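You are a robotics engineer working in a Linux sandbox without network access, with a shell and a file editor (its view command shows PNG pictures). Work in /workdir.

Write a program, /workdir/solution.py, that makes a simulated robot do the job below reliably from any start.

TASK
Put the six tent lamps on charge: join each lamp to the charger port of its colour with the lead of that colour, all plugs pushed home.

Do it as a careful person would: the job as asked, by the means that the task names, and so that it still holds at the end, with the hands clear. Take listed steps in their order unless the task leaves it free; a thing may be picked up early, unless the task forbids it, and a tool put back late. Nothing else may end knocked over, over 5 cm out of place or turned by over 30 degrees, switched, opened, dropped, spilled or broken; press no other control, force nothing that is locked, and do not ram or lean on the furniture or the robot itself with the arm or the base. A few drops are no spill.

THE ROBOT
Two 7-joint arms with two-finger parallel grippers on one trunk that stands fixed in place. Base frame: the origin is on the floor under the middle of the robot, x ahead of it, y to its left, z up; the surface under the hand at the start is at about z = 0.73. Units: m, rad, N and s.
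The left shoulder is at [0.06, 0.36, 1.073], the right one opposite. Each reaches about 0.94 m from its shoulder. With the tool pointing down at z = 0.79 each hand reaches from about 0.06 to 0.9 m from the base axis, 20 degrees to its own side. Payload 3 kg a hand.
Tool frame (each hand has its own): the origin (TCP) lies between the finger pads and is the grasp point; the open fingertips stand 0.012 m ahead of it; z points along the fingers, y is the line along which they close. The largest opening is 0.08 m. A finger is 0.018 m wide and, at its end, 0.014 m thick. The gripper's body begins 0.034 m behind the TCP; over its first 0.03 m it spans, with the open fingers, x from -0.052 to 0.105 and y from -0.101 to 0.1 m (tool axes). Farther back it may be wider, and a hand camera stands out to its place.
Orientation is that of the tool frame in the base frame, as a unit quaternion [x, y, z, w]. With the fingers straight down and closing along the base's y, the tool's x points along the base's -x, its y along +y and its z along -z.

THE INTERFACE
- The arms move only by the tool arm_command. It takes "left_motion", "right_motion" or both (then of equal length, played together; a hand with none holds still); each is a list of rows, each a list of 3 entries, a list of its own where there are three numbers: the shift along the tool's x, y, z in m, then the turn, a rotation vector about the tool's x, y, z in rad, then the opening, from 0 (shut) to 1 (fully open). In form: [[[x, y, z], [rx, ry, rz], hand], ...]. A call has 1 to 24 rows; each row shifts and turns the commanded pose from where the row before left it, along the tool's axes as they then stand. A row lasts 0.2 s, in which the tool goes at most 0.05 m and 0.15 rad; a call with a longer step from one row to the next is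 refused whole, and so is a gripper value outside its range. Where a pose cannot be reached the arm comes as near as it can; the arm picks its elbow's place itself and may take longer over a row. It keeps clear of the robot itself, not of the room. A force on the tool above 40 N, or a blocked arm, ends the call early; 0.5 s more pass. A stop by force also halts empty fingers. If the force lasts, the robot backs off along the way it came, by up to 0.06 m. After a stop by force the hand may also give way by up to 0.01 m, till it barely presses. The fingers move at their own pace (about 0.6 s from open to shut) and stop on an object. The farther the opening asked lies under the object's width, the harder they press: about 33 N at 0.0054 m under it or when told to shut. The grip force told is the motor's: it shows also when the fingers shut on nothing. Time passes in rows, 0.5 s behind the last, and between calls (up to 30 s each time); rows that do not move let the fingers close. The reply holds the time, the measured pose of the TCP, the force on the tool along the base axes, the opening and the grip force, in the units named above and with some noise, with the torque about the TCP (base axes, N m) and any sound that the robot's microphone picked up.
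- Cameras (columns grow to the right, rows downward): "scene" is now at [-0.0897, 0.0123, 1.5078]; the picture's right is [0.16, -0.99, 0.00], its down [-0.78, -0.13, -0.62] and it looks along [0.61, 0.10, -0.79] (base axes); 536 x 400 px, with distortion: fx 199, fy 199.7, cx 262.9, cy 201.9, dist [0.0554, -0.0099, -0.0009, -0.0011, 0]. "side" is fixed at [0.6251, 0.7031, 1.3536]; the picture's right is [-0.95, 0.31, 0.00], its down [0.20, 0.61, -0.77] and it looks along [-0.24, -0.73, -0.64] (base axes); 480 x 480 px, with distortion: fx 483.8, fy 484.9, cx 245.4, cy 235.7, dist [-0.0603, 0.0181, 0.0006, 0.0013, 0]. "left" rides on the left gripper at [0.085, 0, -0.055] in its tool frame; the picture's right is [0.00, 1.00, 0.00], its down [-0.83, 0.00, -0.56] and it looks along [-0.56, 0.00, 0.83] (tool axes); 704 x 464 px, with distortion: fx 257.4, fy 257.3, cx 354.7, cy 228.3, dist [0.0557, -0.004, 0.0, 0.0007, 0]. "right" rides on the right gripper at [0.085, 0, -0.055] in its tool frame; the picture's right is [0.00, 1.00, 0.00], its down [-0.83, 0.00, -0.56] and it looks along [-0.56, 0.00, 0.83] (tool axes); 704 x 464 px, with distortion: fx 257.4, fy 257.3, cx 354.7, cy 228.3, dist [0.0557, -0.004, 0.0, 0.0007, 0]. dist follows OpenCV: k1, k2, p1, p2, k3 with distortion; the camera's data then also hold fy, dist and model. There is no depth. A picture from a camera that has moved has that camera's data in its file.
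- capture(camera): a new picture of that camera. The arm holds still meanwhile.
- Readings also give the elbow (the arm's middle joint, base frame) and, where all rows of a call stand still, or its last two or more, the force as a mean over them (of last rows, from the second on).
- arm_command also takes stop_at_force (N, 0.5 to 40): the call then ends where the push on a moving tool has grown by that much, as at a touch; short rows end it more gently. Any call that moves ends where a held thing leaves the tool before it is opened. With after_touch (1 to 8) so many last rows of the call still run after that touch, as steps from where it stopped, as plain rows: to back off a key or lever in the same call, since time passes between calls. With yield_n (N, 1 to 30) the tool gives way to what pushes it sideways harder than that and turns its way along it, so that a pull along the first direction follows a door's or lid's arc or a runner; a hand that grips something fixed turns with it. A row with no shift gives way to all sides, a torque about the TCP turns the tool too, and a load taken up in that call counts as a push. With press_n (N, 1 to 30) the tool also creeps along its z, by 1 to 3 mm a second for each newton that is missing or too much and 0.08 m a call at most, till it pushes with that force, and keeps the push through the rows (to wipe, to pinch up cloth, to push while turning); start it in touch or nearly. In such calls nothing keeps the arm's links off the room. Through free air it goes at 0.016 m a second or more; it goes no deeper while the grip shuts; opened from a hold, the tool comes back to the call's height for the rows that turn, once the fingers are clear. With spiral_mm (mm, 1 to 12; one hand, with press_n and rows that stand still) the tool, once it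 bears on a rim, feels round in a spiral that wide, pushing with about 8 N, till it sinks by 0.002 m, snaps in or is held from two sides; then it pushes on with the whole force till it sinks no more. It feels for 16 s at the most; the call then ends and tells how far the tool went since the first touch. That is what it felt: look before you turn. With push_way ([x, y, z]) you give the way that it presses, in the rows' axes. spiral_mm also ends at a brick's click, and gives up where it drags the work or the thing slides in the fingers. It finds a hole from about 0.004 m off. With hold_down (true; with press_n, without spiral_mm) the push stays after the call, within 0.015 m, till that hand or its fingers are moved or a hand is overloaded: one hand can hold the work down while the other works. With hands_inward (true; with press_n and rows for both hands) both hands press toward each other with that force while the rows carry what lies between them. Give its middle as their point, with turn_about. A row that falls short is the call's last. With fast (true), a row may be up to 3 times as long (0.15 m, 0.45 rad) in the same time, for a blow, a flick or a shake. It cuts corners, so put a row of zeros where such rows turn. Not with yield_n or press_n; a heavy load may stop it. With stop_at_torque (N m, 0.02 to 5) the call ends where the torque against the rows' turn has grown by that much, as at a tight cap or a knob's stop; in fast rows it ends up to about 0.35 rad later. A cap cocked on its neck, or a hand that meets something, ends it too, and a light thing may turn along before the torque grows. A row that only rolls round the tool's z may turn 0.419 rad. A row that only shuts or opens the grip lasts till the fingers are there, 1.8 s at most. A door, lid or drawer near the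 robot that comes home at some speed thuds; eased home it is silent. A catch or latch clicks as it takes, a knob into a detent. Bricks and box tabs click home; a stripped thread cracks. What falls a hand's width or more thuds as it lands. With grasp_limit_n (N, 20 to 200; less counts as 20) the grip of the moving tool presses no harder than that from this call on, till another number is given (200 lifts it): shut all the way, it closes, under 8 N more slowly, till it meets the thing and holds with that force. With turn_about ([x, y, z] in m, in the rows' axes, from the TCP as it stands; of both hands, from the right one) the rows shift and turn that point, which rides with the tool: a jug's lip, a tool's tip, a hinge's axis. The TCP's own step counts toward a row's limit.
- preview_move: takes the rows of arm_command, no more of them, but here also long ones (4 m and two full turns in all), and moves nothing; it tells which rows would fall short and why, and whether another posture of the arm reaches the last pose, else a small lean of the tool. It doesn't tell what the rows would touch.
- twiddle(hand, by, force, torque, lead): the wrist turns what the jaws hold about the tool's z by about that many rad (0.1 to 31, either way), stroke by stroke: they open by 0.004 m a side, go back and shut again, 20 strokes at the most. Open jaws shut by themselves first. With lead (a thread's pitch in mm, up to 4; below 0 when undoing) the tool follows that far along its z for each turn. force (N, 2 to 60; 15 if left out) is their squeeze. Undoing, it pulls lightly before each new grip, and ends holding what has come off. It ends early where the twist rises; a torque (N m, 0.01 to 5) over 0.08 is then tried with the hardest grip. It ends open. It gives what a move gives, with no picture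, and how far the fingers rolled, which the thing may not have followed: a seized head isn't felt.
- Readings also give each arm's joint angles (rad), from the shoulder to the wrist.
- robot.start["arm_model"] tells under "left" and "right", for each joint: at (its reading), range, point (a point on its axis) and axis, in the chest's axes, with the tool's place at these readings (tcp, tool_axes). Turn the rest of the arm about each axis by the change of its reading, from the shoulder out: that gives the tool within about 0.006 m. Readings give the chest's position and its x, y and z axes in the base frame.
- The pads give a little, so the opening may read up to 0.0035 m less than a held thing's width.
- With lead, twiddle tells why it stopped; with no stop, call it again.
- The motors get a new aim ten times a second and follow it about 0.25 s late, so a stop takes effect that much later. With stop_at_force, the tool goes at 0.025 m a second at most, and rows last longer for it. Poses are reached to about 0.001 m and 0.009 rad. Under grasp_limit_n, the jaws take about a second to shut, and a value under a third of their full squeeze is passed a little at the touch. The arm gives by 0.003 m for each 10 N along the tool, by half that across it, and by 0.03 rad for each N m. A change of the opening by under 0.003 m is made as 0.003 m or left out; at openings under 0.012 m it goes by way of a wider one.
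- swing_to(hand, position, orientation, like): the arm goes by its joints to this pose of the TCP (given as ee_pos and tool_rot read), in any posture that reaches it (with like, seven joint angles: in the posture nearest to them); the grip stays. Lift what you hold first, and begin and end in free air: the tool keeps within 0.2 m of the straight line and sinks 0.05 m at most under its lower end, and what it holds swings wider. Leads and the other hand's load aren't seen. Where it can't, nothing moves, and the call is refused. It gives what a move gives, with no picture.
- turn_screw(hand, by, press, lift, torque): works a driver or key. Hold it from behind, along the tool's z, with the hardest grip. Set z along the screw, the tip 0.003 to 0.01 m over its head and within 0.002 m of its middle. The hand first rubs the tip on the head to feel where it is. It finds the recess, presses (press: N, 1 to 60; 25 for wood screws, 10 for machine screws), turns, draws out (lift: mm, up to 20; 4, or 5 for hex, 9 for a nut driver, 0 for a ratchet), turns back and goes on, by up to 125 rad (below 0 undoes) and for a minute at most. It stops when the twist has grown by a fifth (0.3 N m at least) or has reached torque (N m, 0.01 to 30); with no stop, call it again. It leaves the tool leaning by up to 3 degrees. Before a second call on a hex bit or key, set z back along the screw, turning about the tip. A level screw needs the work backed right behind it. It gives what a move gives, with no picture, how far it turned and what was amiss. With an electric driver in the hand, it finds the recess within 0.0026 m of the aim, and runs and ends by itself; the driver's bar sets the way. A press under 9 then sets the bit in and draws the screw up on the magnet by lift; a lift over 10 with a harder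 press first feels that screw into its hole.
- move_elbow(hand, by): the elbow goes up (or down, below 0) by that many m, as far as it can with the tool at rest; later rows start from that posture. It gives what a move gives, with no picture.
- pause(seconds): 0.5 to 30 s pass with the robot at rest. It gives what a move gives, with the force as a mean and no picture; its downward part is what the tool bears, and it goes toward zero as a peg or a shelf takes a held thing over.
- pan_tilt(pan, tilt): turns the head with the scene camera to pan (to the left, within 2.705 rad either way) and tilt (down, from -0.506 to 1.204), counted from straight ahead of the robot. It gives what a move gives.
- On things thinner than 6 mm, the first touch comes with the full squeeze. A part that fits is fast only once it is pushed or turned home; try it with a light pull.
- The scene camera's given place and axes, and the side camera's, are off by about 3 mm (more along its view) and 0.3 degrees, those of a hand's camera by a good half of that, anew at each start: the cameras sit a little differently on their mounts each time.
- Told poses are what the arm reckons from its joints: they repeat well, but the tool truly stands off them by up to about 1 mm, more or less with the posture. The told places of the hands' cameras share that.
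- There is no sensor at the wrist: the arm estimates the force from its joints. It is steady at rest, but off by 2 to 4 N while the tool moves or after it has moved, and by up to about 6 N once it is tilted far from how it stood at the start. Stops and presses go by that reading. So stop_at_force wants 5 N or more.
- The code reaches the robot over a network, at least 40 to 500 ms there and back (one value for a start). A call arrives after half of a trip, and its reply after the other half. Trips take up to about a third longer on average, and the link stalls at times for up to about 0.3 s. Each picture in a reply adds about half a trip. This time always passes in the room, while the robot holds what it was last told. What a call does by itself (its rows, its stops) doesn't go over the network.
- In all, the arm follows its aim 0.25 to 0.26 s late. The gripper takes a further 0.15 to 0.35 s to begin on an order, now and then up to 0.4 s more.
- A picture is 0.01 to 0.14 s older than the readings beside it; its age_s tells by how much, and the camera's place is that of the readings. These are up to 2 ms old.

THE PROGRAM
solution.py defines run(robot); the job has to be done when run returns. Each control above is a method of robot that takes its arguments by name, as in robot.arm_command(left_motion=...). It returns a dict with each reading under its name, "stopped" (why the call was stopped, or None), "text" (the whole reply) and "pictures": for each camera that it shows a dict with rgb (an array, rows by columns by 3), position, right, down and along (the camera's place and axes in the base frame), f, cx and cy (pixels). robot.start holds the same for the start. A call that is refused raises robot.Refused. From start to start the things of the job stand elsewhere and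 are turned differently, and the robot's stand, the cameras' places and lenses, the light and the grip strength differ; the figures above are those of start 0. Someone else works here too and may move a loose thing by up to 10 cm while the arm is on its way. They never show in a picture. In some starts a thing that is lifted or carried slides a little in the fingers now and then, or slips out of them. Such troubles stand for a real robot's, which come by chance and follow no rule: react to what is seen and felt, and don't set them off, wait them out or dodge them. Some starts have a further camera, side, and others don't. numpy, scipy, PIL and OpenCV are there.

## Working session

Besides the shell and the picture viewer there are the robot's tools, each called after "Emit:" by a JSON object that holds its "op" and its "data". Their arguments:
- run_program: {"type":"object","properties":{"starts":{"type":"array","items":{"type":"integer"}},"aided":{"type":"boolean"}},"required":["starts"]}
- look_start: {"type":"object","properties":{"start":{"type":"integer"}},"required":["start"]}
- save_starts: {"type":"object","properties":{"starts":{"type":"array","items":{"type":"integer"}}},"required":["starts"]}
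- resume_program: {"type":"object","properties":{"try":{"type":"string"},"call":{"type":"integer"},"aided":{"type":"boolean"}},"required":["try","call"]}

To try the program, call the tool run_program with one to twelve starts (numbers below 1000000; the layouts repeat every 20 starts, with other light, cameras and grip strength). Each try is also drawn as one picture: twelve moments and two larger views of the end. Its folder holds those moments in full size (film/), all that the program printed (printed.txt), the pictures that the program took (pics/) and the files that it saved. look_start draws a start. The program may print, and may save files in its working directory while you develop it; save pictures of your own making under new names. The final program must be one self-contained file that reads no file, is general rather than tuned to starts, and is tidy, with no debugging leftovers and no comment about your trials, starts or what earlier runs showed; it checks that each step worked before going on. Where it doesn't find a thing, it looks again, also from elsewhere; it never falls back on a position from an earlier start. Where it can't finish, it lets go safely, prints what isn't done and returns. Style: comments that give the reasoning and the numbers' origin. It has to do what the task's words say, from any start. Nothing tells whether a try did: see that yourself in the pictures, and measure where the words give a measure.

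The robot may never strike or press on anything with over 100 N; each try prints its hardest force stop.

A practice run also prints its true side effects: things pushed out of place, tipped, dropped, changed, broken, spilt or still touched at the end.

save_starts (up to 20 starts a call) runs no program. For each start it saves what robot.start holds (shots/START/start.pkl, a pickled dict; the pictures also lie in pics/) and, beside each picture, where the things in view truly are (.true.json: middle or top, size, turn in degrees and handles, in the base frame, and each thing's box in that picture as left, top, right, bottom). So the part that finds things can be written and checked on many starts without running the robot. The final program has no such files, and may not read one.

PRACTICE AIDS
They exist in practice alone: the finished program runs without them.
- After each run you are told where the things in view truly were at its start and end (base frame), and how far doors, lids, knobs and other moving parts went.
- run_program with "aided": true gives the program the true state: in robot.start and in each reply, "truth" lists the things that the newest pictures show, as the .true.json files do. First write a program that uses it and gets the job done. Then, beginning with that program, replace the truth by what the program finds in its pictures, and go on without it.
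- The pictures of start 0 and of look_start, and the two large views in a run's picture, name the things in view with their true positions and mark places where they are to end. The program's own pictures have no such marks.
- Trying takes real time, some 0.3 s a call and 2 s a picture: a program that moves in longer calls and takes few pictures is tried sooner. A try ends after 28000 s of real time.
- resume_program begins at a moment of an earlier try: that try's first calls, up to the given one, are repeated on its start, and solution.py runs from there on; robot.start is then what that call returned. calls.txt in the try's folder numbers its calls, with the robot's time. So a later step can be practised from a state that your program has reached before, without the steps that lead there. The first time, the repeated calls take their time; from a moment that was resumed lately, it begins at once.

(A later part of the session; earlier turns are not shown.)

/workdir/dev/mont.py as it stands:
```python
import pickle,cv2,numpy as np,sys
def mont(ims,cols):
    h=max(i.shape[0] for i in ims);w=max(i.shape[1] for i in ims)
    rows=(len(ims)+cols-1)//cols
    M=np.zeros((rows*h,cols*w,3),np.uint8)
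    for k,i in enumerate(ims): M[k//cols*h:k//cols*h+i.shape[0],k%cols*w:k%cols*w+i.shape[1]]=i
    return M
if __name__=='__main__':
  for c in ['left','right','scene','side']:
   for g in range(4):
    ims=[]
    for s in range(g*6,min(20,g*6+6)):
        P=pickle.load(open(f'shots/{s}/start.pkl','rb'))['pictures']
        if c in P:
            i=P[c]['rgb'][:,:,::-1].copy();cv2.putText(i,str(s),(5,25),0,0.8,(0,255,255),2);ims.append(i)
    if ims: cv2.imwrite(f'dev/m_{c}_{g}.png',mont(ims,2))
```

```bash
cd /workdir; grep -h "stopped" runs/027_start66/log.txt | grep -v "stop_at_force" | cut -c1-400; echo; grep -n "stopped" runs/027_start66/log.txt | grep "'stop_at_force': 12" | cut -c150-500; echo; awk '/call 309/,/call 454/' runs/027_start65/log.txt | cut -c1-210 | head -130
```

```text
op_at_force': 12} ["stopped in row 5 (right hand): the force on the tool changed by as much as was asked; the commanded pose now lies on the row's line, as far along as the tool got"]
p_at_force': 12} ["stopped in row 6 (right hand): the force on the tool changed by as much as was asked; the commanded pose now lies on the row's line, as far along as the tool got"]
_force': 12} ["stopped in row 6 (right hand): the force on the tool changed by as much as was asked; the commanded pose now lies on the row's line, as far along as the tool got"]

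STEP connect left ('lamp', 'yellow') cost 1.65 at [0.409 0.121] buried 0 1.00 lean 45 SLIDE call 309
   #310 t=564/1403 r [0.4002 -0.5502 1.0996 | -0 20 -0] e[ 0.2 -0.2 -0.4] F[0.6, 0.2, 0.6] w0.0195 q[-0.1 -0.3 -0.3  2.3 -0.2  1.5 -0.3]  
   #310 t=564/1403 l [0.4042 0.0362 0.8023 | -93 45 0] e[-0.3 -0.5  0. ] F[-1.4, -0.8, 0.1] w0.0195 q[ 0.7  0.6  0.3  2.  -0.6  1.3 -0.3]  
   look left 311
same_plug [1.5 2.4] -2 q0.95
   #312 t=565/1407 l [0.4097 0.1058 0.7634 | -95 45 0] e[-0.7 -0.6  0.1] F[-2.7, -0.1, 0.5] w0.0195 q[ 0.6  0.6  0.2  2.2 -0.8  1.1 -0.2]  
   #313 t=568/1413 l [0.4118 0.1142 0.7489 | -95 45 0] e[ 0.4 -3.4  2.9] F[-1.0, -0.3, 1.7] w0.0194 q[ 0.6  0.6  0.2  2.2 -0.8  1.1 -0.2] {'stop_at_force': 8} ["stopped in row 11 (left hand): the force on the t
   #314 t=569/1415 l [0.4110 0.1145 0.7488 | -95 45 0] e[-0.8  0.3 -0.6] F[-0.7, 0.3, 0.6] w0.0194 q[ 0.6  0.6  0.2  2.2 -0.8  1.1 -0.2]  
   #315 t=574/1427 l [0.4080 0.0773 0.7479 | -95 45 -0] e[0.2 1.5 1.4] F[-2.0, -0.8, 4.6] w0.0195 q[ 0.6  0.7  0.2  2.1 -0.7  1.2 -0.2] {'stop_at_force': 8} ["stopped in row 20 (left hand): the force on the too
   #316 t=575/1430 l [0.4080 0.0773 0.7479 | -95 45 -0] e[ 0.   0.  -0.5] F[-2.2, -0.8, 4.6] w0.0196 q[ 0.6  0.7  0.2  2.1 -0.7  1.2 -0.2]  
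   look left 317
same_plug [ 1.2 -5.5] 3 q0.89
   #318 t=577/1440 l [0.4083 0.0756 0.7480 | -93 45 -0] e[-1.1  5.3  1.5] F[0.4, -0.1, 4.6] w0.0192 q[ 0.6  0.7  0.2  2.1 -0.7  1.2 -0.2] {'stop_at_force': 8} ["stopped in row 3 (left hand): the force on the to
PRINT yellow lead: something is under the fingers
   #319 t=578/1445 l [0.4070 0.0787 1.0085 | -93 44 -0] e[-1.3  3.1 -1.5] F[0.1, 1.1, 0.3] w0.0195 q[ 0.6  0.1  0.3  2.1 -0.5  1.6 -0.5]  
   #320 t=580 swing_to left el[0.14 0.33 1.39] q[ 0.3 -0.   0.1  2.2  0.1  1.2  0.3] 
   #321 t=582 swing_to right el[ 0.12 -0.35  1.39] q[ 0.2 -0.1 -0.   2.2  0.   1.2  0.2] 
   #322 t=584/1451 l [0.6552 0.1337 0.9863 | -0 14 -0] e[-0.3 -0.2  0.2] F[1.3, 0.2, -0.2] w0.0195 q[0.3 0.5 0.  1.6 0.1 1.3 0.3]  
   #322 t=584/1451 r [0.6557 -0.2263 0.9861 | 0 14 0] e[ 0.2 -0.2  0. ] F[-0.6, 0.3, 0.6] w0.0195 q[ 0.3  0.4 -0.1  1.7  0.1  1.3  0.2]  
   look left 323
   look right 324
   #325 t=586/1456 l [0.6099 0.1547 0.9779 | -0 32 -0] e[ 0.6  0.8 -0.4] F[0.3, 0.2, 0.9] w0.0195 q[0.3 0.6 0.1 1.5 0.1 1.6 0.3]  
   #325 t=586/1456 r [0.6095 -0.2462 0.9787 | 0 32 0] e[ 0.2 -0.1  0.4] F[1.4, 0.5, 0.4] w0.0195 q[ 0.2  0.5 -0.1  1.6  0.1  1.6  0.1]  
   look left 326
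   look right 327
STEP connect left ('lamp', 'yellow') cost 0.9 at [0.411 0.072] buried 0 1.00 lean 45 call 327
   #328 t=592/1464 r [0.4003 -0.5503 1.1000 | 0 20 -0] e[ 0.3 -0.3  0. ] F[-0.1, -0.4, 0.1] w0.0195 q[-0.1 -0.3 -0.3  2.3 -0.2  1.5 -0.3]  
   #328 t=592/1464 l [0.4080 0.0297 0.8014 | -93 45 -0] e[-0.1  0.4 -0.9] F[-0.8, 0.2, 0.0] w0.0195 q[ 0.6  0.6  0.3  2.  -0.7  1.3 -0.3]  
   look left 329
same_plug [-0.3  2.4] 1 q0.95
   #330 t=593/1467 l [0.4097 0.0569 0.7631 | -92 45 0] e[-0.  -0.2 -0.2] F[-2.4, -1.0, -0.1] w0.0195 q[ 0.6  0.7  0.3  2.  -0.7  1.3 -0.2]  
   #331 t=596/1473 l [0.4099 0.0674 0.7475 | -92 45 -0] e[-0.2 -1.   1.5] F[-1.8, -2.0, 3.9] w0.0195 q[ 0.6  0.7  0.3  2.  -0.7  1.2 -0.2] {'stop_at_force': 8} 
   look left 332
same_plug [0.4 0.2] 1 q0.94
   #333 t=598/1481 l [0.4101 0.0675 0.7474 | -92 45 -0] e[ 0.  -0.9  1.4] F[-2.7, -1.1, 4.0] w0.0125 q[ 0.6  0.7  0.3  2.  -0.7  1.2 -0.2]  
   #334 t=601/1494 l [0.5062 0.0015 1.0699 | -0 0 -0] e[ 0.4 -0.5 -0.1] F[-0.5, 0.9, 0.1] w0.0125 q[ 0.4  0.1  0.3  2.  -0.   1.1  0.7]  
   #335 t=604 move_elbow left el[0.29 0.43 1.3 ] q[-0.6  0.8  1.6  1.9 -0.8  1.4  1.2] 
   #336 t=610/1518 l [0.6195 0.1880 0.9449 | 0 -45 0] e[ 0.7 -0.2  0.8] F[-0.7, 1.9, -0.7] w0.0125 q[-1.   0.6  1.3  2.3 -2.   0.6  1.8]  
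   #337 t=611/1522 l [0.6185 0.1882 0.9091 | 0 -45 -0] e[-0.3  0.   0. ] F[-1.0, 1.7, -2.4] w0.0125 q[-0.9  0.7  1.2  2.3 -2.1  0.7  1.9]  
   look left 338
sight_hole ('lamp', 'yellow') True [0.  0.5 0. ] calls 2
   #339 t=612/1528 l [0.6088 0.1881 0.8648 | 0 -45 0] e[ 0.  -0.6  0.7] F[-1.3, 2.5, -1.1] w0.0125 q[-0.9  0.8  1.2  2.3 -2.3  0.8  1.9]  
   #340 t=615/1535 l [0.6089 0.1879 0.8537 | 0 -45 -0] e[ 0.1 -0.8 11.6] F[-0.5, 2.0, 1.6] w0.0125 q[-0.9  0.9  1.2  2.3 -2.3  0.8  1.9] {'stop_at_force': 8} ["stopped in row 9 (left hand): the force on the too
   #341 t=617/1541 l [0.6190 0.1893 0.8508 | 0 -46 0] e[0.2 0.6 2.1] F[3.1, 2.5, 6.8] w0.0125 q[-0.9  0.9  1.2  2.3 -2.3  0.8  1.9]  
feel_for_hole ('lamp', 'yellow') face -0.4 peck [0. 0.] sank 2.9
   #342 t=618/1543 l [0.6192 0.1891 0.8490 | 0 -46 0] e[0.3 0.4 3.3] F[0.3, 3.9, 10.0] w0.0125 q[-0.9  0.9  1.2  2.3 -2.3  0.8  1.9]  
   #343 t=618/1545 l [0.6189 0.1891 0.8481 | 0 -46 0] e[-0.   0.4  5.4] F[1.5, 4.1, 15.5] w0.0125 q[-0.9  0.9  1.2  2.3 -2.3  0.8  1.9]  
   #344 t=619/1547 l [0.6190 0.1891 0.8440 | 0 -46 0] e[0.1 0.4 4.3] F[-0.3, 4.9, 10.3] w0.0125 q[-0.9  0.9  1.2  2.3 -2.3  0.8  1.9]  ['heard: snap']
   #345 t=620/1548 l [0.6188 0.1890 0.8439 | 0 -46 0] e[-0.1  0.2  7.2] F[-2.3, 5.4, 22.1] w0.0125 q[-0.9  0.9  1.2  2.3 -2.3  0.8  1.9]  
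   #346 t=621/1551 l [0.6186 0.1894 0.8440 | 0 -46 0] e[-0.2  0.4  0.1] F[-0.5, 2.3, -0.5] w0.0125 q[-0.9  0.9  1.2  2.3 -2.3  0.8  1.9]  
push True depth 9.7
   #347 t=622/1553 l [0.6186 0.1892 0.8439 | 0 -46 0] e[-0.2  0.2  0. ] F[-0.9, 2.7, -0.5] w0.0225 q[-0.9  0.9  1.2  2.3 -2.3  0.8  1.9]  
   #348 t=623/1554 l [0.5685 0.1897 0.8626 | 0 -46 0] e[-0.3  0.7 -1.3] F[0.5, 3.0, 0.2] w0.0225 q[-1.1  1.   1.3  2.5 -2.4  1.   1.9]  
   #349 t=624/1555 l [0.5678 0.1893 1.0096 | 0 -46 0] e[-1.   0.3 -0.4] F[0.2, 2.7, -0.3] w0.0225 q[-1.3  0.9  1.7  2.5 -1.9  0.9  1.6]  
   #350 t=628 swing_to left el[0.14 0.33 1.39] q[ 0.3 -0.   0.1  2.1  0.1  1.3  0.3] 
   #351 t=630 swing_to right el[ 0.12 -0.35  1.39] q[ 0.2 -0.1 -0.   2.2  0.   1.2  0.2] 
   #352 t=632/1559 l [0.6096 0.1534 0.9798 | 0 32 -0] e[ 0.3 -0.5  1.5] F[1.6, 0.3, -0.6] w0.0195 q[0.3 0.5 0.1 1.5 0.1 1.6 0.3]  
   #352 t=632/1559 r [0.6094 -0.2462 0.9795 | 0 32 0] e[ 0.1 -0.1  1.2] F[0.6, -0.5, -1.3] w0.0195 q[ 0.2  0.5 -0.1  1.6  0.1  1.6  0.1]  
   look left 353
   look right 354
STEP connect left ('port', 'white') cost 1.52 at [0.353 0.002] buried 0 1.00 lean 45 SLIDE call 354
   #355 t=640/1569 r [0.3998 -0.5502 1.1002 | 0 20 0] e[-0.2 -0.2  0.2] F[0.3, 0.3, -0.3] w0.0195 q[-0.1 -0.3 -0.3  2.3 -0.2  1.5 -0.3]  
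   #355 t=640/1569 l [0.3878 0.0798 0.8020 | 66 45 -0] e[ 0.4 -0.2 -0.3] F[2.3, -0.4, 1.2] w0.0195 q[0.3 0.3 0.2 2.5 1.3 0.8 0.4]  
   look left 356
same_plug [-1.1 -1.5] 1 q0.87
   #357 t=642/1572 l [0.3592 0.0164 0.7632 | 67 45 0] e[ 0.  -0.3 -0.1] F[2.0, 0.6, -0.8] w0.0195 q[0.4 0.5 0.3 2.4 1.5 0.6 0.4]  
   #358 t=644/1574 l [0.3554 0.0062 0.7458 | 67 45 -0] e[ 0.7 -0.1 -0.2] F[1.6, -0.2, -0.1] w0.0195 q[0.4 0.5 0.3 2.4 1.6 0.6 0.3] {'stop_at_force': 8} 
   #359 t=649/1580 l [0.3717 0.0447 0.7472 | 67 45 -0] e[ 0.4 -0.2  0.7] F[1.5, 0.4, 0.1] w0.0195 q[0.4 0.5 0.2 2.4 1.5 0.7 0.3] {'stop_at_force': 8} 
   look left 360
same_plug NONE
   #361 t=651/1584 l [0.3718 0.0447 0.7473 | 67 45 -0] e[ 0.5 -0.2  0.8] F[2.2, 0.2, 0.3] w0.0125 q[0.4 0.5 0.2 2.4 1.5 0.7 0.3]  
   #362 t=652/1586 l [0.3712 0.0446 0.8475 | 67 45 -0] e[-0.1 -0.3  1. ] F[1.7, -0.4, -0.8] w0.0125 q[0.4 0.2 0.2 2.5 1.3 0.7 0.6]  
   #363 t=657/1595 l [0.3670 0.0333 1.2158 | 0 -0 -0] e[0.7 0.4 0.8] F[0.4, 0.1, 0.2] w0.0125 q[ 0.5 -0.4  0.3  2.1  0.1  1.4  0.7]  
   #364 t=662/1602 l [0.3550 0.0543 1.2164 | 0 -0 -0] e[ 0.2 -0.8  1.4] F[-0.2, 0.4, -1.8] w0.0125 q[ 0.5 -0.4  0.3  2.1  0.1  1.4  0.7]  
   #365 t=664/1607 l [0.3554 0.0550 1.1762 | 0 -0 -0] e[ 0.6 -0.1  1.2] F[0.6, 0.5, 0.2] w0.0125 q[ 0.5 -0.4  0.3  2.2  0.1  1.3  0.7]  
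   #366 t=667/1612 l [0.4654 -0.0071 1.0366 | 0 -0 -0] e[ 0.6 -0.2  1.6] F[0.1, 1.3, -0.3] w0.0125 q[ 0.4  0.   0.3  2.1 -0.   1.   0.7]  
   #367 t=670 move_elbow left el[0.29 0.43 1.3 ] q[-0.7  0.8  1.6  2.1 -0.8  1.3  1.3] 
   #368 t=672/1622 l [0.5941 -0.0500 0.9043 | -0 -45 -0] e[ 0.1 -0.1  1.3] F[0.6, 3.3, -0.9] w0.0125 q[-0.2  0.8  1.   2.  -1.9  1.   1.9]  
   #369 t=674/1627 l [0.6143 -0.0988 0.8839 | -0 -45 -0] e[0.3 1.1 0.9] F[-0.1, 2.9, -0.7] w0.0125 q[-0.   0.9  1.   1.8 -1.9  1.   1.9]  
   look left 370
sight_hole ('port', 'white') True [ 0.  -0.4  0. ] calls 2
   #371 t=675/1633 l [0.6039 -0.0988 0.8391 | 0 -45 0] e[-0.1  1.5  1.1] F[0.9, 1.8, -0.2] w0.0125 q[-0.   1.   0.9  1.8 -2.   1.   2. ]  
   #372 t=678/1642 l [0.6043 -0.0987 0.8191 | -0 -45 -0] e[0.3 1.6 3.1] F[0.6, 2.4, 2.1] w0.0125 q[ 0.   1.   0.9  1.8 -2.   1.   2. ] {'stop_at_force': 8} 
PRINT white lead: the port was not felt
   #373 t=679/1648 l [0.6048 -0.0992 0.9613 | -0 -45 -0] e[0.8 1.1 1.3] F[0.6, 2.1, -0.8] w0.0125 q[-0.1  0.8  1.1  1.8 -1.7  1.   1.8]  
   #374 t=683/1659 l [0.4103 -0.2261 0.7652 | 31 45 0] e[0.4 1.1 1.2] F[1.0, -0.4, 0.9] w0.0125 q[ 0.1  1.5  1.1  1.5 -0.5  1.   1.5]  
   #375 t=684/1663 l [0.4103 -0.2255 0.7497 | 31 45 0] e[0.4 1.7 0.7] F[1.9, -1.5, 2.1] w0.0125 q[ 0.1  1.5  1.1  1.4 -0.5  0.9  1.5] {'stop_at_force': 8} 
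   #376 t=686/1667 l [0.4100 -0.2268 0.7499 | 31 45 0] e[0.1 0.4 0.9] F[0.9, 1.0, -0.5] w0.0285 q[ 0.1  1.5  1.1  1.4 -0.5  0.9  1.5]  
   #377 t=688/1671 l [0.4101 -0.2262 1.0114 | 31 45 0] e[0.2 1.  1.4] F[2.6, 0.2, -0.3] w0.0285 q[-0.   1.2  1.4  1.5 -0.4  1.2  1.7]  
   #378 t=692 swing_to left el[0.13 0.33 1.39] q[ 0.4 -0.  -0.   2.2  0.1  1.2  0.3] 
   #379 t=694 swing_to right el[ 0.12 -0.35  1.39] q[ 0.2 -0.1 -0.   2.2  0.   1.2  0.2] 
   #380 t=695/1677 l [0.6547 0.1337 0.9864 | -0 14 -0] e[-0.8 -0.2  0.3] F[0.9, 0.4, 0.8] w0.0205 q[ 0.4  0.5 -0.1  1.6  0.1  1.3  0.3]  
   #380 t=695/1677 r [0.6547 -0.2262 0.9865 | 0 14 -0] e[-0.8 -0.1  0.4] F[0.2, -0.3, 0.2] w0.0195 q[ 0.2  0.4 -0.   1.7  0.1  1.3  0.2]  
   look left 381
   look right 382
   #383 t=697/1684 l [0.6092 0.1541 0.9789 | -0 32 -0] e[-0.1  0.2  0.6] F[0.3, -0.3, 0.3] w0.0205 q[ 0.4  0.5 -0.1  1.5  0.2  1.6  0.2]  
   #383 t=697/1684 r [0.6092 -0.2465 0.9783 | 0 32 -0] e[-0.1 -0.4 -0. ] F[0.1, -0.3, -0.5] w0.0195 q[ 0.2  0.5 -0.   1.6  0.1  1.6  0.1]  
   look left 384
   look right 385
STEP connect right ('port', 'white') cost 0.74 at [0.466 0.062] buried 0 1.00 lean 45 call 385
   #386 t=705/1697 l [0.4000 0.5501 1.0997 | -0 20 0] e[ 0.   0.1 -0.3] F[0.3, 0.7, 0.9] w0.0205 q[ 0.  -0.3 -0.4  2.3 -0.3  1.5 -0.3]  
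   #386 t=705/1697 r [0.4601 0.0194 0.8015 | -97 45 0] e[-0.4  0.2 -0.8] F[-2.2, -0.4, 1.2] w0.0195 q[0.5 0.5 0.2 2.2 1.9 0.5 0.5]  
   look right 387
same_plug [0.8 2.9] -1 q0.91
   #388 t=707/1701 r [0.4637 0.0472 0.7628 | -98 45 -0] e[-0.3 -0.1 -0.5] F[-2.3, -0.3, 0.3] w0.0195 q[0.6 0.6 0.2 2.1 2.  0.4 0.4]  
   #389 t=710/1703 r [0.4649 0.0577 0.7453 | -98 45 -0] e[-0.7 -0.9 -0.7] F[-2.7, 1.3, 0.1] w0.0195 q[0.6 0.7 0.2 2.1 2.1 0.4 0.4] {'stop_at_force': 8} 
   look right 390
same_plug [0.7 0.9] 4 q0.73
   #391 t=711/1707 r [0.4651 0.0577 0.7455 | -98 45 -0] e[-0.5 -0.9 -0.5] F[-2.7, 1.4, 0.1] w0.0125 q[0.6 0.7 0.2 2.1 2.1 0.4 0.4]  
   #392 t=712/1710 r [0.4657 0.0577 0.8461 | -98 45 -0] e[ 0.1 -0.9  0.1] F[-0.8, 0.0, -0.2] w0.0125 q[0.5 0.4 0.3 2.2 1.8 0.4 0.7]  
   #394 t=719/1727 r [0.3730 -0.2347 1.2147 | -0 0 -0] e[ 0.3  0.2 -0.3] F[-0.2, -0.5, -0.6] w0.0125 q[ 0.4 -0.7 -0.   2.3 -0.   1.5  0.4]  
   #395 t=724/1737 r [0.3548 -0.2312 1.2150 | 0 0 0] e[ 0.  -0.9  0. ] F[1.4, 0.0, -0.4] w0.0125 q[ 0.4 -0.7 -0.   2.4 -0.   1.5  0.4]  
   #396 t=726/1743 r [0.3549 -0.2308 1.1747 | -0 0 -0] e[ 0.1 -0.5 -0.3] F[-0.3, -0.9, 0.7] w0.0125 q[ 0.4 -0.8 -0.   2.5 -0.   1.4  0.4]  
   #397 t=729/1750 r [0.4651 -0.1787 1.0355 | -0 0 -0] e[ 0.3 -0.4  0.5] F[-0.1, -1.1, 0.0] w0.0125 q[ 0.4 -0.3 -0.   2.5 -0.   0.9  0.4]  
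   #398 t=731 move_elbow right el[ 0.18 -0.55  1.31] q[ 1.8 -0.8 -1.2  2.4 -0.8  1.3  1. ] 
   #399 t=733/1762 r [0.5959 -0.1506 0.9041 | -0 -45 0] e[ 0.1 -0.3  0.2] F[-0.8, -1.3, -1.0] w0.0125 q[ 2.3 -0.7 -1.9  2.3 -2.1  0.8  1.9]  
   #400 t=734/1765 r [0.6155 -0.1002 0.8846 | -0 -45 0] e[-0.3  0.1  0.7] F[-1.8, 0.0, -0.2] w0.0125 q[ 2.4 -1.  -1.9  2.2 -2.2  1.   1.8]  
   look right 401
sight_hole ('port', 'white') True [0.  0.2 0. ] calls 2
   #402 t=736/1772 r [0.6055 -0.1004 0.8389 | 0 -45 0] e[-0.3 -0.3 -0. ] F[-0.5, -0.2, 0.5] w0.0125 q[ 2.4 -1.1 -1.9  2.2 -2.3  1.1  1.8]  
   #403 t=738/1781 r [0.6052 -0.0996 0.8287 | 0 -45 0] e[-0.6  0.5 11.8] F[-2.2, -0.3, -0.5] w0.0125 q[ 2.4 -1.2 -1.9  2.2 -2.3  1.1  1.9] {'stop_at_force': 8} ["stopped in row 9 (right hand): the force on the 
   #404 t=740/1790 r [0.6157 -0.0995 0.8254 | 0 -45 0] e[-0.1  0.6  1.7] F[0.0, 0.5, 7.0] w0.0125 q[ 2.4 -1.2 -1.9  2.2 -2.3  1.1  1.8]  
feel_for_hole ('port', 'white') face -0.2 peck [0. 0.] sank 3.3
   #405 t=741/1792 r [0.6158 -0.0994 0.8242 | 0 -45 0] e[0.  0.7 3.5] F[0.1, -1.4, 11.3] w0.0125 q[ 2.4 -1.2 -1.9  2.2 -2.4  1.1  1.8]  
   #406 t=742/1794 r [0.6158 -0.0995 0.8231 | 0 -46 0] e[0.  0.6 5.4] F[-0.7, -2.9, 16.5] w0.0125 q[ 2.4 -1.2 -1.9  2.2 -2.4  1.1  1.8]  
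   #407 t=742/1797 r [0.6156 -0.0994 0.8193 | 0 -45 -0] e[-0.2  0.7  4.6] F[1.4, -1.3, 11.6] w0.0125 q[ 2.4 -1.2 -1.9  2.2 -2.4  1.1  1.8]  ['heard: snap']
   #408 t=743/1799 r [0.6156 -0.0993 0.8192 | 0 -46 0] e[-0.2  0.8  7.5] F[0.0, -2.5, 20.7] w0.0125 q[ 2.4 -1.2 -1.9  2.2 -2.4  1.1  1.8]  
   #409 t=744/1802 r [0.6156 -0.0994 0.8193 | 0 -46 0] e[ 0.  -0.1  0.1] F[1.9, 1.2, 0.7] w0.0125 q[ 2.4 -1.2 -1.9  2.2 -2.4  1.1  1.8]  
push True depth 9.4
   #410 t=745/1804 r [0.6156 -0.0997 0.8190 | 0 -46 0] e[ 0.  -0.4 -0.2] F[0.3, -1.8, 0.4] w0.0225 q[ 2.4 -1.2 -1.9  2.2 -2.4  1.1  1.8]  
```

```bash
cd /workdir; awk '/call 262/,/call 353/' runs/027_start79/log.txt | cut -c1-190 | head -36; cd dev; cat vs.py
```

```text
STEP connect left ('port', 'yellow') cost 1.18 at [0.422 0.424] buried 0 1.00 lean 45 SLIDE call 262
   #263 t=537/1263 r [0.3994 -0.5491 1.1005 | -0 20 -0] e[-0.6  0.9  0.5] F[0.0, 0.5, -0.9] w0.0195 q[-0.1 -0.3 -0.3  2.3 -0.2  1.5 -0.3]  
   #263 t=537/1263 l [0.4430 0.5060 0.8025 | 76 45 -0] e[-0.  -0.4  0.2] F[-1.4, 1.7, 1.3] w0.0195 q[-0.3  0.5 -0.3  2.3  0.7  1.2  0.2]  
   look left 264
same_plug [-0.8 -1.1] 1 q0.95
   #265 t=540/1267 l [0.4261 0.4401 0.7634 | 77 45 -0] e[-0.2  0.4  0.1] F[-1.3, 1.5, 1.1] w0.0195 q[-0.2  0.5 -0.2  2.4  0.8  1.   0.2]  
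   #266 t=543/1272 l [0.4241 0.4293 0.7472 | 77 45 -0] e[0.3 0.6 1.2] F[-0.7, 0.7, 1.7] w0.0195 q[-0.2  0.5 -0.2  2.4  0.9  1.   0.2] {'stop_at_force': 8} 
   #267 t=548/1290 l [0.4328 0.4698 0.7475 | 77 45 -0] e[-0.4  0.2  1. ] F[-1.7, 1.4, 1.2] w0.0195 q[-0.3  0.6 -0.2  2.3  0.8  1.1  0.2] {'stop_at_force': 8} 
   look left 268
same_plug [ 6.4 18.2] -3 q0.72
   #269 t=552/1302 l [0.4399 0.4881 0.7474 | 74 45 -0] e[0.  0.4 0.9] F[-2.6, 2.1, 1.5] w0.0195 q[-0.3  0.6 -0.2  2.2  0.7  1.1  0.2] {'stop_at_force': 8} 
   look left 270
same_plug [ 6.6 13.2] -1 q0.73
   #271 t=555/1313 l [0.4465 0.5019 0.7480 | 73 45 -0] e[-0.1  1.   1.5] F[-2.3, 1.0, 2.3] w0.0195 q[-0.3  0.6 -0.2  2.2  0.7  1.1  0.2] {'stop_at_force': 8} 
   #272 t=556/1316 l [0.4463 0.5020 0.7471 | 73 45 -0] e[-0.3  1.1  0.6] F[-2.1, 1.4, 1.9] w0.0125 q[-0.3  0.6 -0.2  2.2  0.7  1.1  0.2]  
   #273 t=558/1319 l [0.4464 0.5013 0.8474 | 73 45 0] e[-0.2  0.4  0.9] F[-0.5, 2.0, -0.8] w0.0125 q[-0.3  0.4 -0.3  2.3  0.6  1.3  0.3]  
   #274 t=563/1334 l [0.3986 0.4572 1.2160 | 0 0 0] e[0.5 1.1 1. ] F[0.0, 2.5, -0.2] w0.0125 q[-0.  -0.7 -0.2  2.3 -0.1  1.5 -0.2]  
   #275 t=568/1347 l [0.3609 0.2135 1.2166 | 0 0 0] e[0.5 1.3 1.6] F[-0.9, 1.2, 1.3] w0.0122 q[ 0.1 -0.7  0.2  2.3  0.1  1.5  0.3]  
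   #276 t=570/1353 l [0.3611 0.2132 1.1763 | 0 0 0] e[0.7 1.  1.3] F[-0.7, 0.9, 2.8] w0.0122 q[ 0.2 -0.7  0.2  2.4  0.2  1.4  0.3]  
   #277 t=573/1361 l [0.4709 0.1613 1.0363 | 0 0 0] e[0.5 1.1 1.3] F[-1.2, 0.8, 0.6] w0.0122 q[ 0.1 -0.2  0.3  2.4  0.1  1.   0.4]  
   #278 t=575 move_elbow left el[-0.    0.14  1.31] q[-0.9 -0.8  1.2  2.4  0.8  1.3 -0.2] 
   #279 t=577/1373 l [0.6014 0.1330 0.9047 | 0 -45 0] e[1.6 0.8 0.7] F[-0.4, 2.0, 0.8] w0.0122 q[-1.4 -1.   2.   2.2  2.   0.3 -0.9]  
   #280 t=578/1376 l [0.6208 0.0833 0.8854 | -0 -45 -0] e[1.  1.1 1.4] F[-0.6, 4.3, 2.0] w0.0122 q[-1.4 -1.1  2.1  2.1  1.9  0.2 -0.7]  
   look left 281
sight_hole ('port', 'yellow') True [0.  0.2 0. ] calls 2
   #282 t=580/1382 l [0.6110 0.0831 0.8399 | 0 -45 0] e[1.2 0.7 0.9] F[0.0, 2.3, 1.5] w0.0122 q[-1.4 -1.2  2.1  2.   2.   0.2 -0.8]  
   #283 t=583/1389 l [0.6108 0.0835 0.8192 | -0 -45 -0] e[1.  1.1 2.2] F[-0.2, 2.5, 4.3] w0.0122 q[-1.4 -1.2  2.1  2.   2.1  0.2 -0.8] {'stop_at_force': 8} 
PRINT yellow lead: the port was not felt
   #284 t=585/1395 l [0.6102 0.0841 0.9607 | -0 -45 -0] e[0.4 1.7 0.7] F[-0.9, 2.7, 2.4] w0.0122 q[-1.3 -0.9  1.9  2.2  1.5  0.2 -0.5]  
   #285 t=589/1405 l [0.4163 -0.0434 0.7652 | 31 45 0] e[0.7 1.2 1.2] F[-1.3, -1.9, 1.8] w0.0122 q[-1.7 -1.   2.3  1.9  1.4  1.6  0.3]  
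   #286 t=590/1408 l [0.4168 -0.0433 0.7509 | 31 45 0] e[1.2 1.3 1.9] F[-2.3, -1.1, 2.2] w0.0122 q[-1.7 -1.   2.3  1.9  1.4  1.6  0.3] {'stop_at_force': 8} 
   #287 t=592/1411 l [0.4166 -0.0433 0.7510 | 31 45 0] e[1.  1.3 2. ] F[-2.1, -1.0, 2.2] w0.0283 q[-1.7 -1.   2.3  1.9  1.4  1.6  0.3]  
   #288 t=594/1413 l [0.4169 -0.0436 1.0112 | 31 45 0] e[1.3 1.  1.2] F[-0.6, -1.5, -1.4] w0.0283 q[-1.5 -0.6  1.9  1.9  1.1  1.7  0.6]  
   #289 t=598 swing_to left el[0.12 0.36 1.39] q[ 0.1 -0.1  0.   2.2  0.   1.2  0.1] 
   #290 t=600 swing_to right el[ 0.15 -0.32  1.38] q[0.3 0.1 0.1 2.1 0.1 1.3 0.4] 
   #291 t=602/1422 l [0.6603 0.2797 0.9857 | 0 14 0] e[ 0.7 -0.4 -0.4] F[1.0, -0.7, 0.4] w0.0203 q[0.1 0.4 0.  1.7 0.  1.3 0.1]  
import pickle,cv2,sys,glob
from mont import mont
# vs.py cols scale [crop] run:n,n,n ...
cols,sc=int(sys.argv[1]),float(sys.argv[2]);ims=[];crop=None
for a in sys.argv[3:]:
    if ':' not in a: crop=None if a=='-' else list(map(int,a.split(',')));continue
    r,ns=a.split(':');d=glob.glob(f'/workdir/runs/{r}')[0] if 'start' in r else glob.glob(f'/workdir/runs/{r}_*')[0]
    al=sorted(int(f[-8:-4]) for f in glob.glob(d+'/v0*.pkl'))
    for t in ns.split(','):
        for n in ([k for k in al if int(t.split('-')[0])<=k<=int(t.split('-')[1])] if '-' in t else [int(t)]):
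            i=pickle.load(open(f'{d}/v{n:04d}.pkl','rb'))['rgb'][:,:,::-1]
            if crop: i=i[crop[1]:crop[3],crop[0]:crop[2]]
            i=cv2.resize(i,None,fx=sc,fy=sc,interpolation=cv2.INTER_AREA if sc<1 else cv2.INTER_CUBIC);cv2.putText(i,f'{r.split("start")[-1]}:{n}',(3,14),0,0.5,(255,0,255),1);ims.append(i)
cv2.imwrite('/workdir/dev/a.png',mont(ims,cols));print(len(ims))
```

```bash
cd /workdir/dev; python3 vs.py 3 1.0 170,60,540,400 027_start79:264,268,270,281 027_start65:356,360,370
```

```text
7
```

View /workdir/dev/a.png

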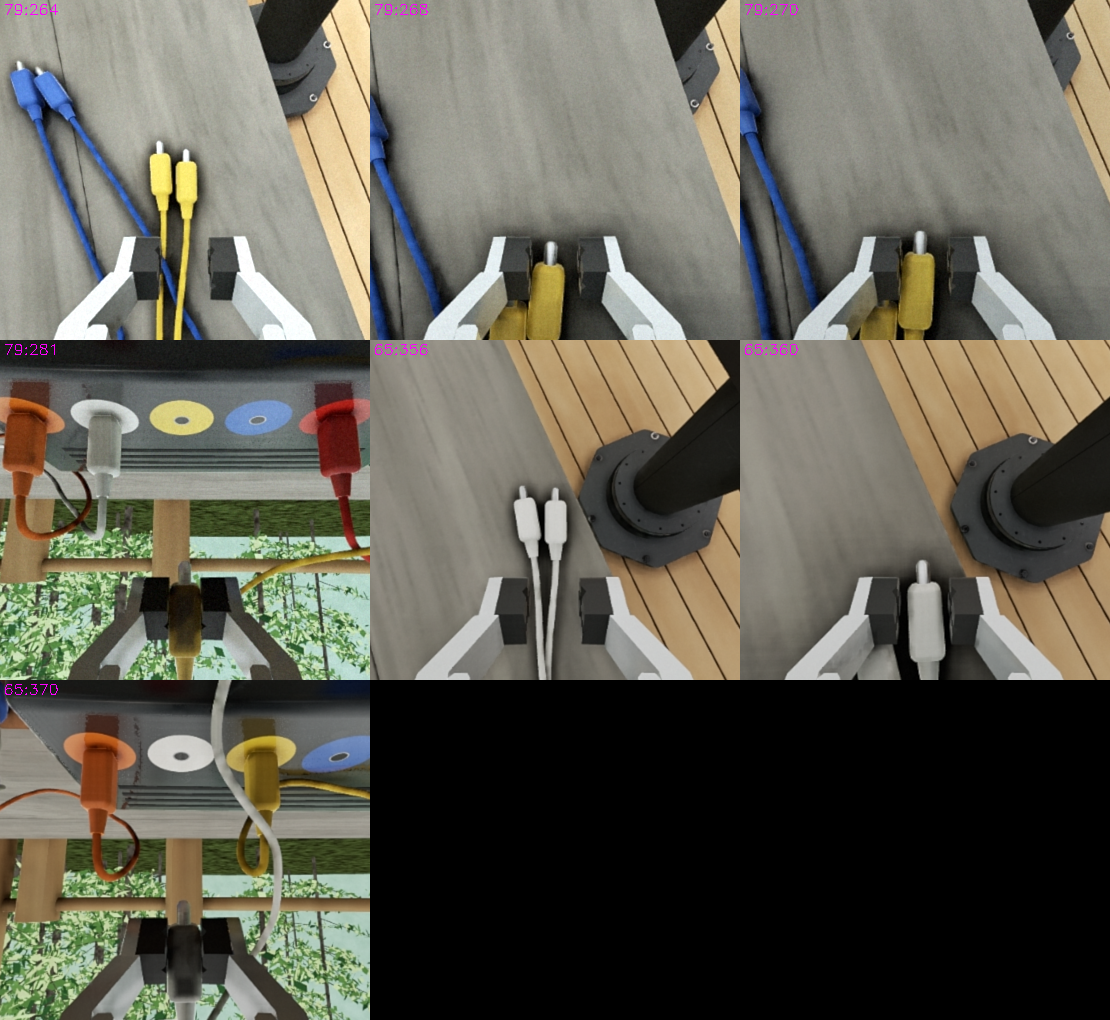

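```bash
cd /workdir; for r in 020 021 022 023 024 025 026 027; do echo "== $r"; cat runs/${r}_*/printed.txt 2>/dev/null | sed 's/^[a-z]* lead: //' | sort | uniq -c | sort -rn | head -12; done; grep -l "thud" runs/02[3-7]_*/log.txt; grep -h "heard" runs/02[67]_*/log.txt | grep -o "heard: [a-z ,]*" | sort | uniq -c
```

```text
== 020
      6 something is under the fingers
      4 the hand could not get there
      4 All six lamps are on charge.
      1 the hand was held up
== 021
      6 All six lamps are on charge.
      4 the jaws closed on the wrong width
      2 something is under the fingers
      1 the plug is not where it was
      1 aborted
      1 Not done: no plug in the red port.
      1 Not done: no plug in the red lamp.
== 022
      9 All six lamps are on charge.
      5 something is under the fingers
      4 the cable is not where it was
      3 the jaws closed on the wrong width
      3 aborted
      2 the lead slipped out
      1 the plug is not where it was
      1 the hand could not get down
== 023
== 024
== 025
     10 All six lamps are on charge.
      6 something is under the fingers
      4 the cable is not where it was
      3 the jaws closed on the wrong width
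      1 the plug is not where it was
      1 aborted
      1 Not done: no plug in the blue port.
      1 Not done: no plug in the blue lamp.
== 026
     12 something is under the fingers
     12 All six lamps are on charge.
      7 the plug is not where it was
      2 the cable is not where it was
      1 the rake was held up
      1 the hand was held up
== 027
     12 All six lamps are on charge.
      3 the rake was held up
      2 the port was not felt
      1 something is under the fingers
runs/026_start46/log.txt
      6 heard: pop
    294 heard: snap
      1 heard: thud
```

```bash
cd /workdir; cat dev/debug.py; cat dev/build.sh; grep -h "^feel_for_hole" runs/02[67]_*/log.txt | awk '{print $5}' | sort -n | awk '{a[NR]=$1} END{print NR, a[1],a[2],a[3],a[int(NR/2)],a[NR-2],a[NR-1],a[NR]}'; grep -h "^feel_for_hole" runs/02[67]_*/log.txt | grep -o "peck \[[^]]*\]" | sort | uniq -c
```

```text
# ==== development logging (not part of the final program)
import builtins, pickle, time as _time
np.set_printoptions(precision=4, suppress=True, linewidth=200)
_T0 = _time.time()
def log(*a):
    with open('log.txt', 'a') as f: builtins.print(*a, file=f)
def deg(p): return f'[{p[0]:.4f} {p[1]:.4f} {p[2]:.4f} | {p[3]/DEG:.0f} {p[4]/DEG:.0f} {p[5]/DEG:.0f}]'
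_play = Rig.play
_calls = [0]; _robot = []; _job = []
SNAPS = False
def _extra(r): return [l[:330] for l in r['text'].split('\n') if not l.startswith(('time', 'left_', 'right_', 'chest', 'head', 'left joints', 'right joints', 'stops'))]
class Spy:
    def __init__(s, r): s._r = r; s.start = r.start; s.Refused = r.Refused; _robot.append(s)
    def __getattr__(s, n):
        def f(**k):
            _calls[0] += 1
            try: r = getattr(s._r, n)(**k)
            except s.Refused as e:
                log('   REFUSED', n, e); raise
            if n in ('swing_to', 'move_elbow'):
                h = k['hand']; log(f"   #{_calls[0]} t={r['time']:.0f} {n} {h} el{np.round(r[h+'_elbow'],2)} q{np.round(r[h+'_joint angles'],1)}", _extra(r) or '')
            return r
        return f
def snap(name):
    if SNAPS and 'side' in _robot[0].start['pictures']:
        _robot[0].capture(camera='side'); log('   snap', name, _calls[0])
def _logged(self, tracks, **o):
    ok = _play(self, tracks, **o); r = self.reading
    for h in tracks:
        log(f"   #{_calls[0]} t={r['time']:.0f}/{_time.time()-_T0:.0f} {h[0]} {deg(self.pose(h))} e{((self.pose(h)-tracks[h][-1])[:3]*1000).round(1)} F{r[h+'_ft_force']} w{self.width(h)} q{np.round(r[h+'_joint angles'],1)}", {k: v for k, v in o.items() if k != 'push_way'} or '', _extra(r) or '')
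    return ok
Rig.play = _logged
_look = Rig.look
def _looked(self, hand):
    v = _look(self, hand); v.number = _calls[0]; log('   look', hand, _calls[0])
    pickle.dump(dict(v.__dict__, rgb=v.rgb.astype(np.uint8), clear=None, mount=self.mount[hand]), open(f'v{_calls[0]:04d}.pkl', 'wb'))
    return v
Rig.look = _looked
_next = Job.next_step
def _nexted(self, table):
    pickle.dump({k: v for k, v in self.__dict__.items() if k != 'rig'} | dict(failures=[Record(hand=f.hand, key=f.key, at=f.at) for f in self.failures], mount=self.rig.mount, posture=self.rig.posture), open(f's{_calls[0]:04d}.pkl', 'wb'))
    o = _next(self, table)
    if o: log('STEP', o.step.__name__, o.hand, o.key, 'cost', round(float(o.cost), 2), 'at', o.at[:2].round(3), 'buried', table.lie(o.key[1]).covered, f'{table.lie(o.key[1]).free(o.plug.point if hasattr(o, "plug") else o.at):.2f}', 'lean', round(getattr(o, 'lean', 0) / DEG), *(['way', round(wrapped(o.way) / DEG), o.far] if hasattr(o, 'far') else ['SLIDE'] if getattr(o, 'run_up', 0) else []), 'call', _calls[0])
    else: log('STEP none', len(self.filled))
    return o
Job.next_step = _nexted
def _wrap(name, show):
    f = getattr(Job, name)
    def g(self, *a, **k):
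        r = f(self, *a, **k); t = show(self, r, *a, **k)
        if t: log(name, t)
        return r
    setattr(Job, name, g)
_wrap('same_plug', lambda j, r, h, p, w: f'{((r.point - p.point)[:2] * 1000).round(1)} {wrapped(r.yaw - p.yaw) / DEG:.0f} q{r.quality:.2f}' if r else 'NONE')
_wrap('feel_for_hole', lambda j, r, h, k: f'{k} face {(r - upright(j.hold, j.holes[k])[2]) * 1000:.1f} peck {((j.rig.aim[h] - upright(j.hold, j.holes[k]))[:2] * 1000).round()} sank {(r - j.rig.pose(h)[2]) * 1000:.1f}' + (j.__dict__.update(_face=r) or ''))
_wrap('push', lambda j, r, h, rest: f'{r} depth {(getattr(j, "_face", 0) - j.rig.pose(h)[2]) * 1000:.1f}')
_wrap('grip_standing', lambda j, r, h, k, d: f'{k}')
_wrap('press_again', lambda j, r, o, t: f'{o.key}')
_wrap('find_row', lambda j, r: f'{j.middle} {len(j.holes)} mounts {[(m * 1000).round(1) for m in j.rig.mount.values()]}')
_lumps = TableMap.lumps
def _lumped(self, layer):
    r = _lumps(self, layer)
    if any(layer is l for l in self.layers.values()): log('lumps', round(float(r.sum())))
    return r
TableMap.lumps = _lumped
_sight = Job.sight_hole
def _sighted(self, hand, key):
    before, n = self.holes[key].copy(), _calls[0]; r = _sight(self, hand, key)
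    log('sight_hole', key, r, ((self.holes[key] - before) * 1000).round(1), 'calls', _calls[0] - n); return r
Job.sight_hole = _sighted
_review = Job.review_holes
def _reviewed(self, views):
    h, f = dict(self.holes), set(self.filled); _review(self, views)
    for k in h:
        if np.any(h[k] != self.holes[k]): log('REVIEW moved', k, ((self.holes[k] - h[k]) * 1000).round(1))
    if f != self.filled: log('REVIEW open', f - self.filled)
Job.review_holes = _reviewed
MAX_SETBACKS = 99
class _Abort(Exception): pass
_withdraw = Job.withdraw
def _withdrawn(self, *a):
    _withdraw(self, *a)
    if len(self.failures) >= MAX_SETBACKS:
        self.look_down(); raise _Abort
Job.withdraw = _withdrawn
def print(*a): builtins.print(*a); log('PRINT', *a)
_run = run
def run(robot):
    try: _run(Spy(robot))
    except _Abort: print('aborted')
cd /workdir; cat src/[a-y]_*.py dev/debug.py > solution.py; for l in "$@"; do echo "$l" >> solution.py; done; python3 -m py_compile solution.py && rm -rf __pycache__
294 -6.1 -5.1 -2.7 0.3 3.4 5.9 6.7
    281 peck [0. 0.]
     10 peck [3. 0.]
      3 peck [6. 0.]
```

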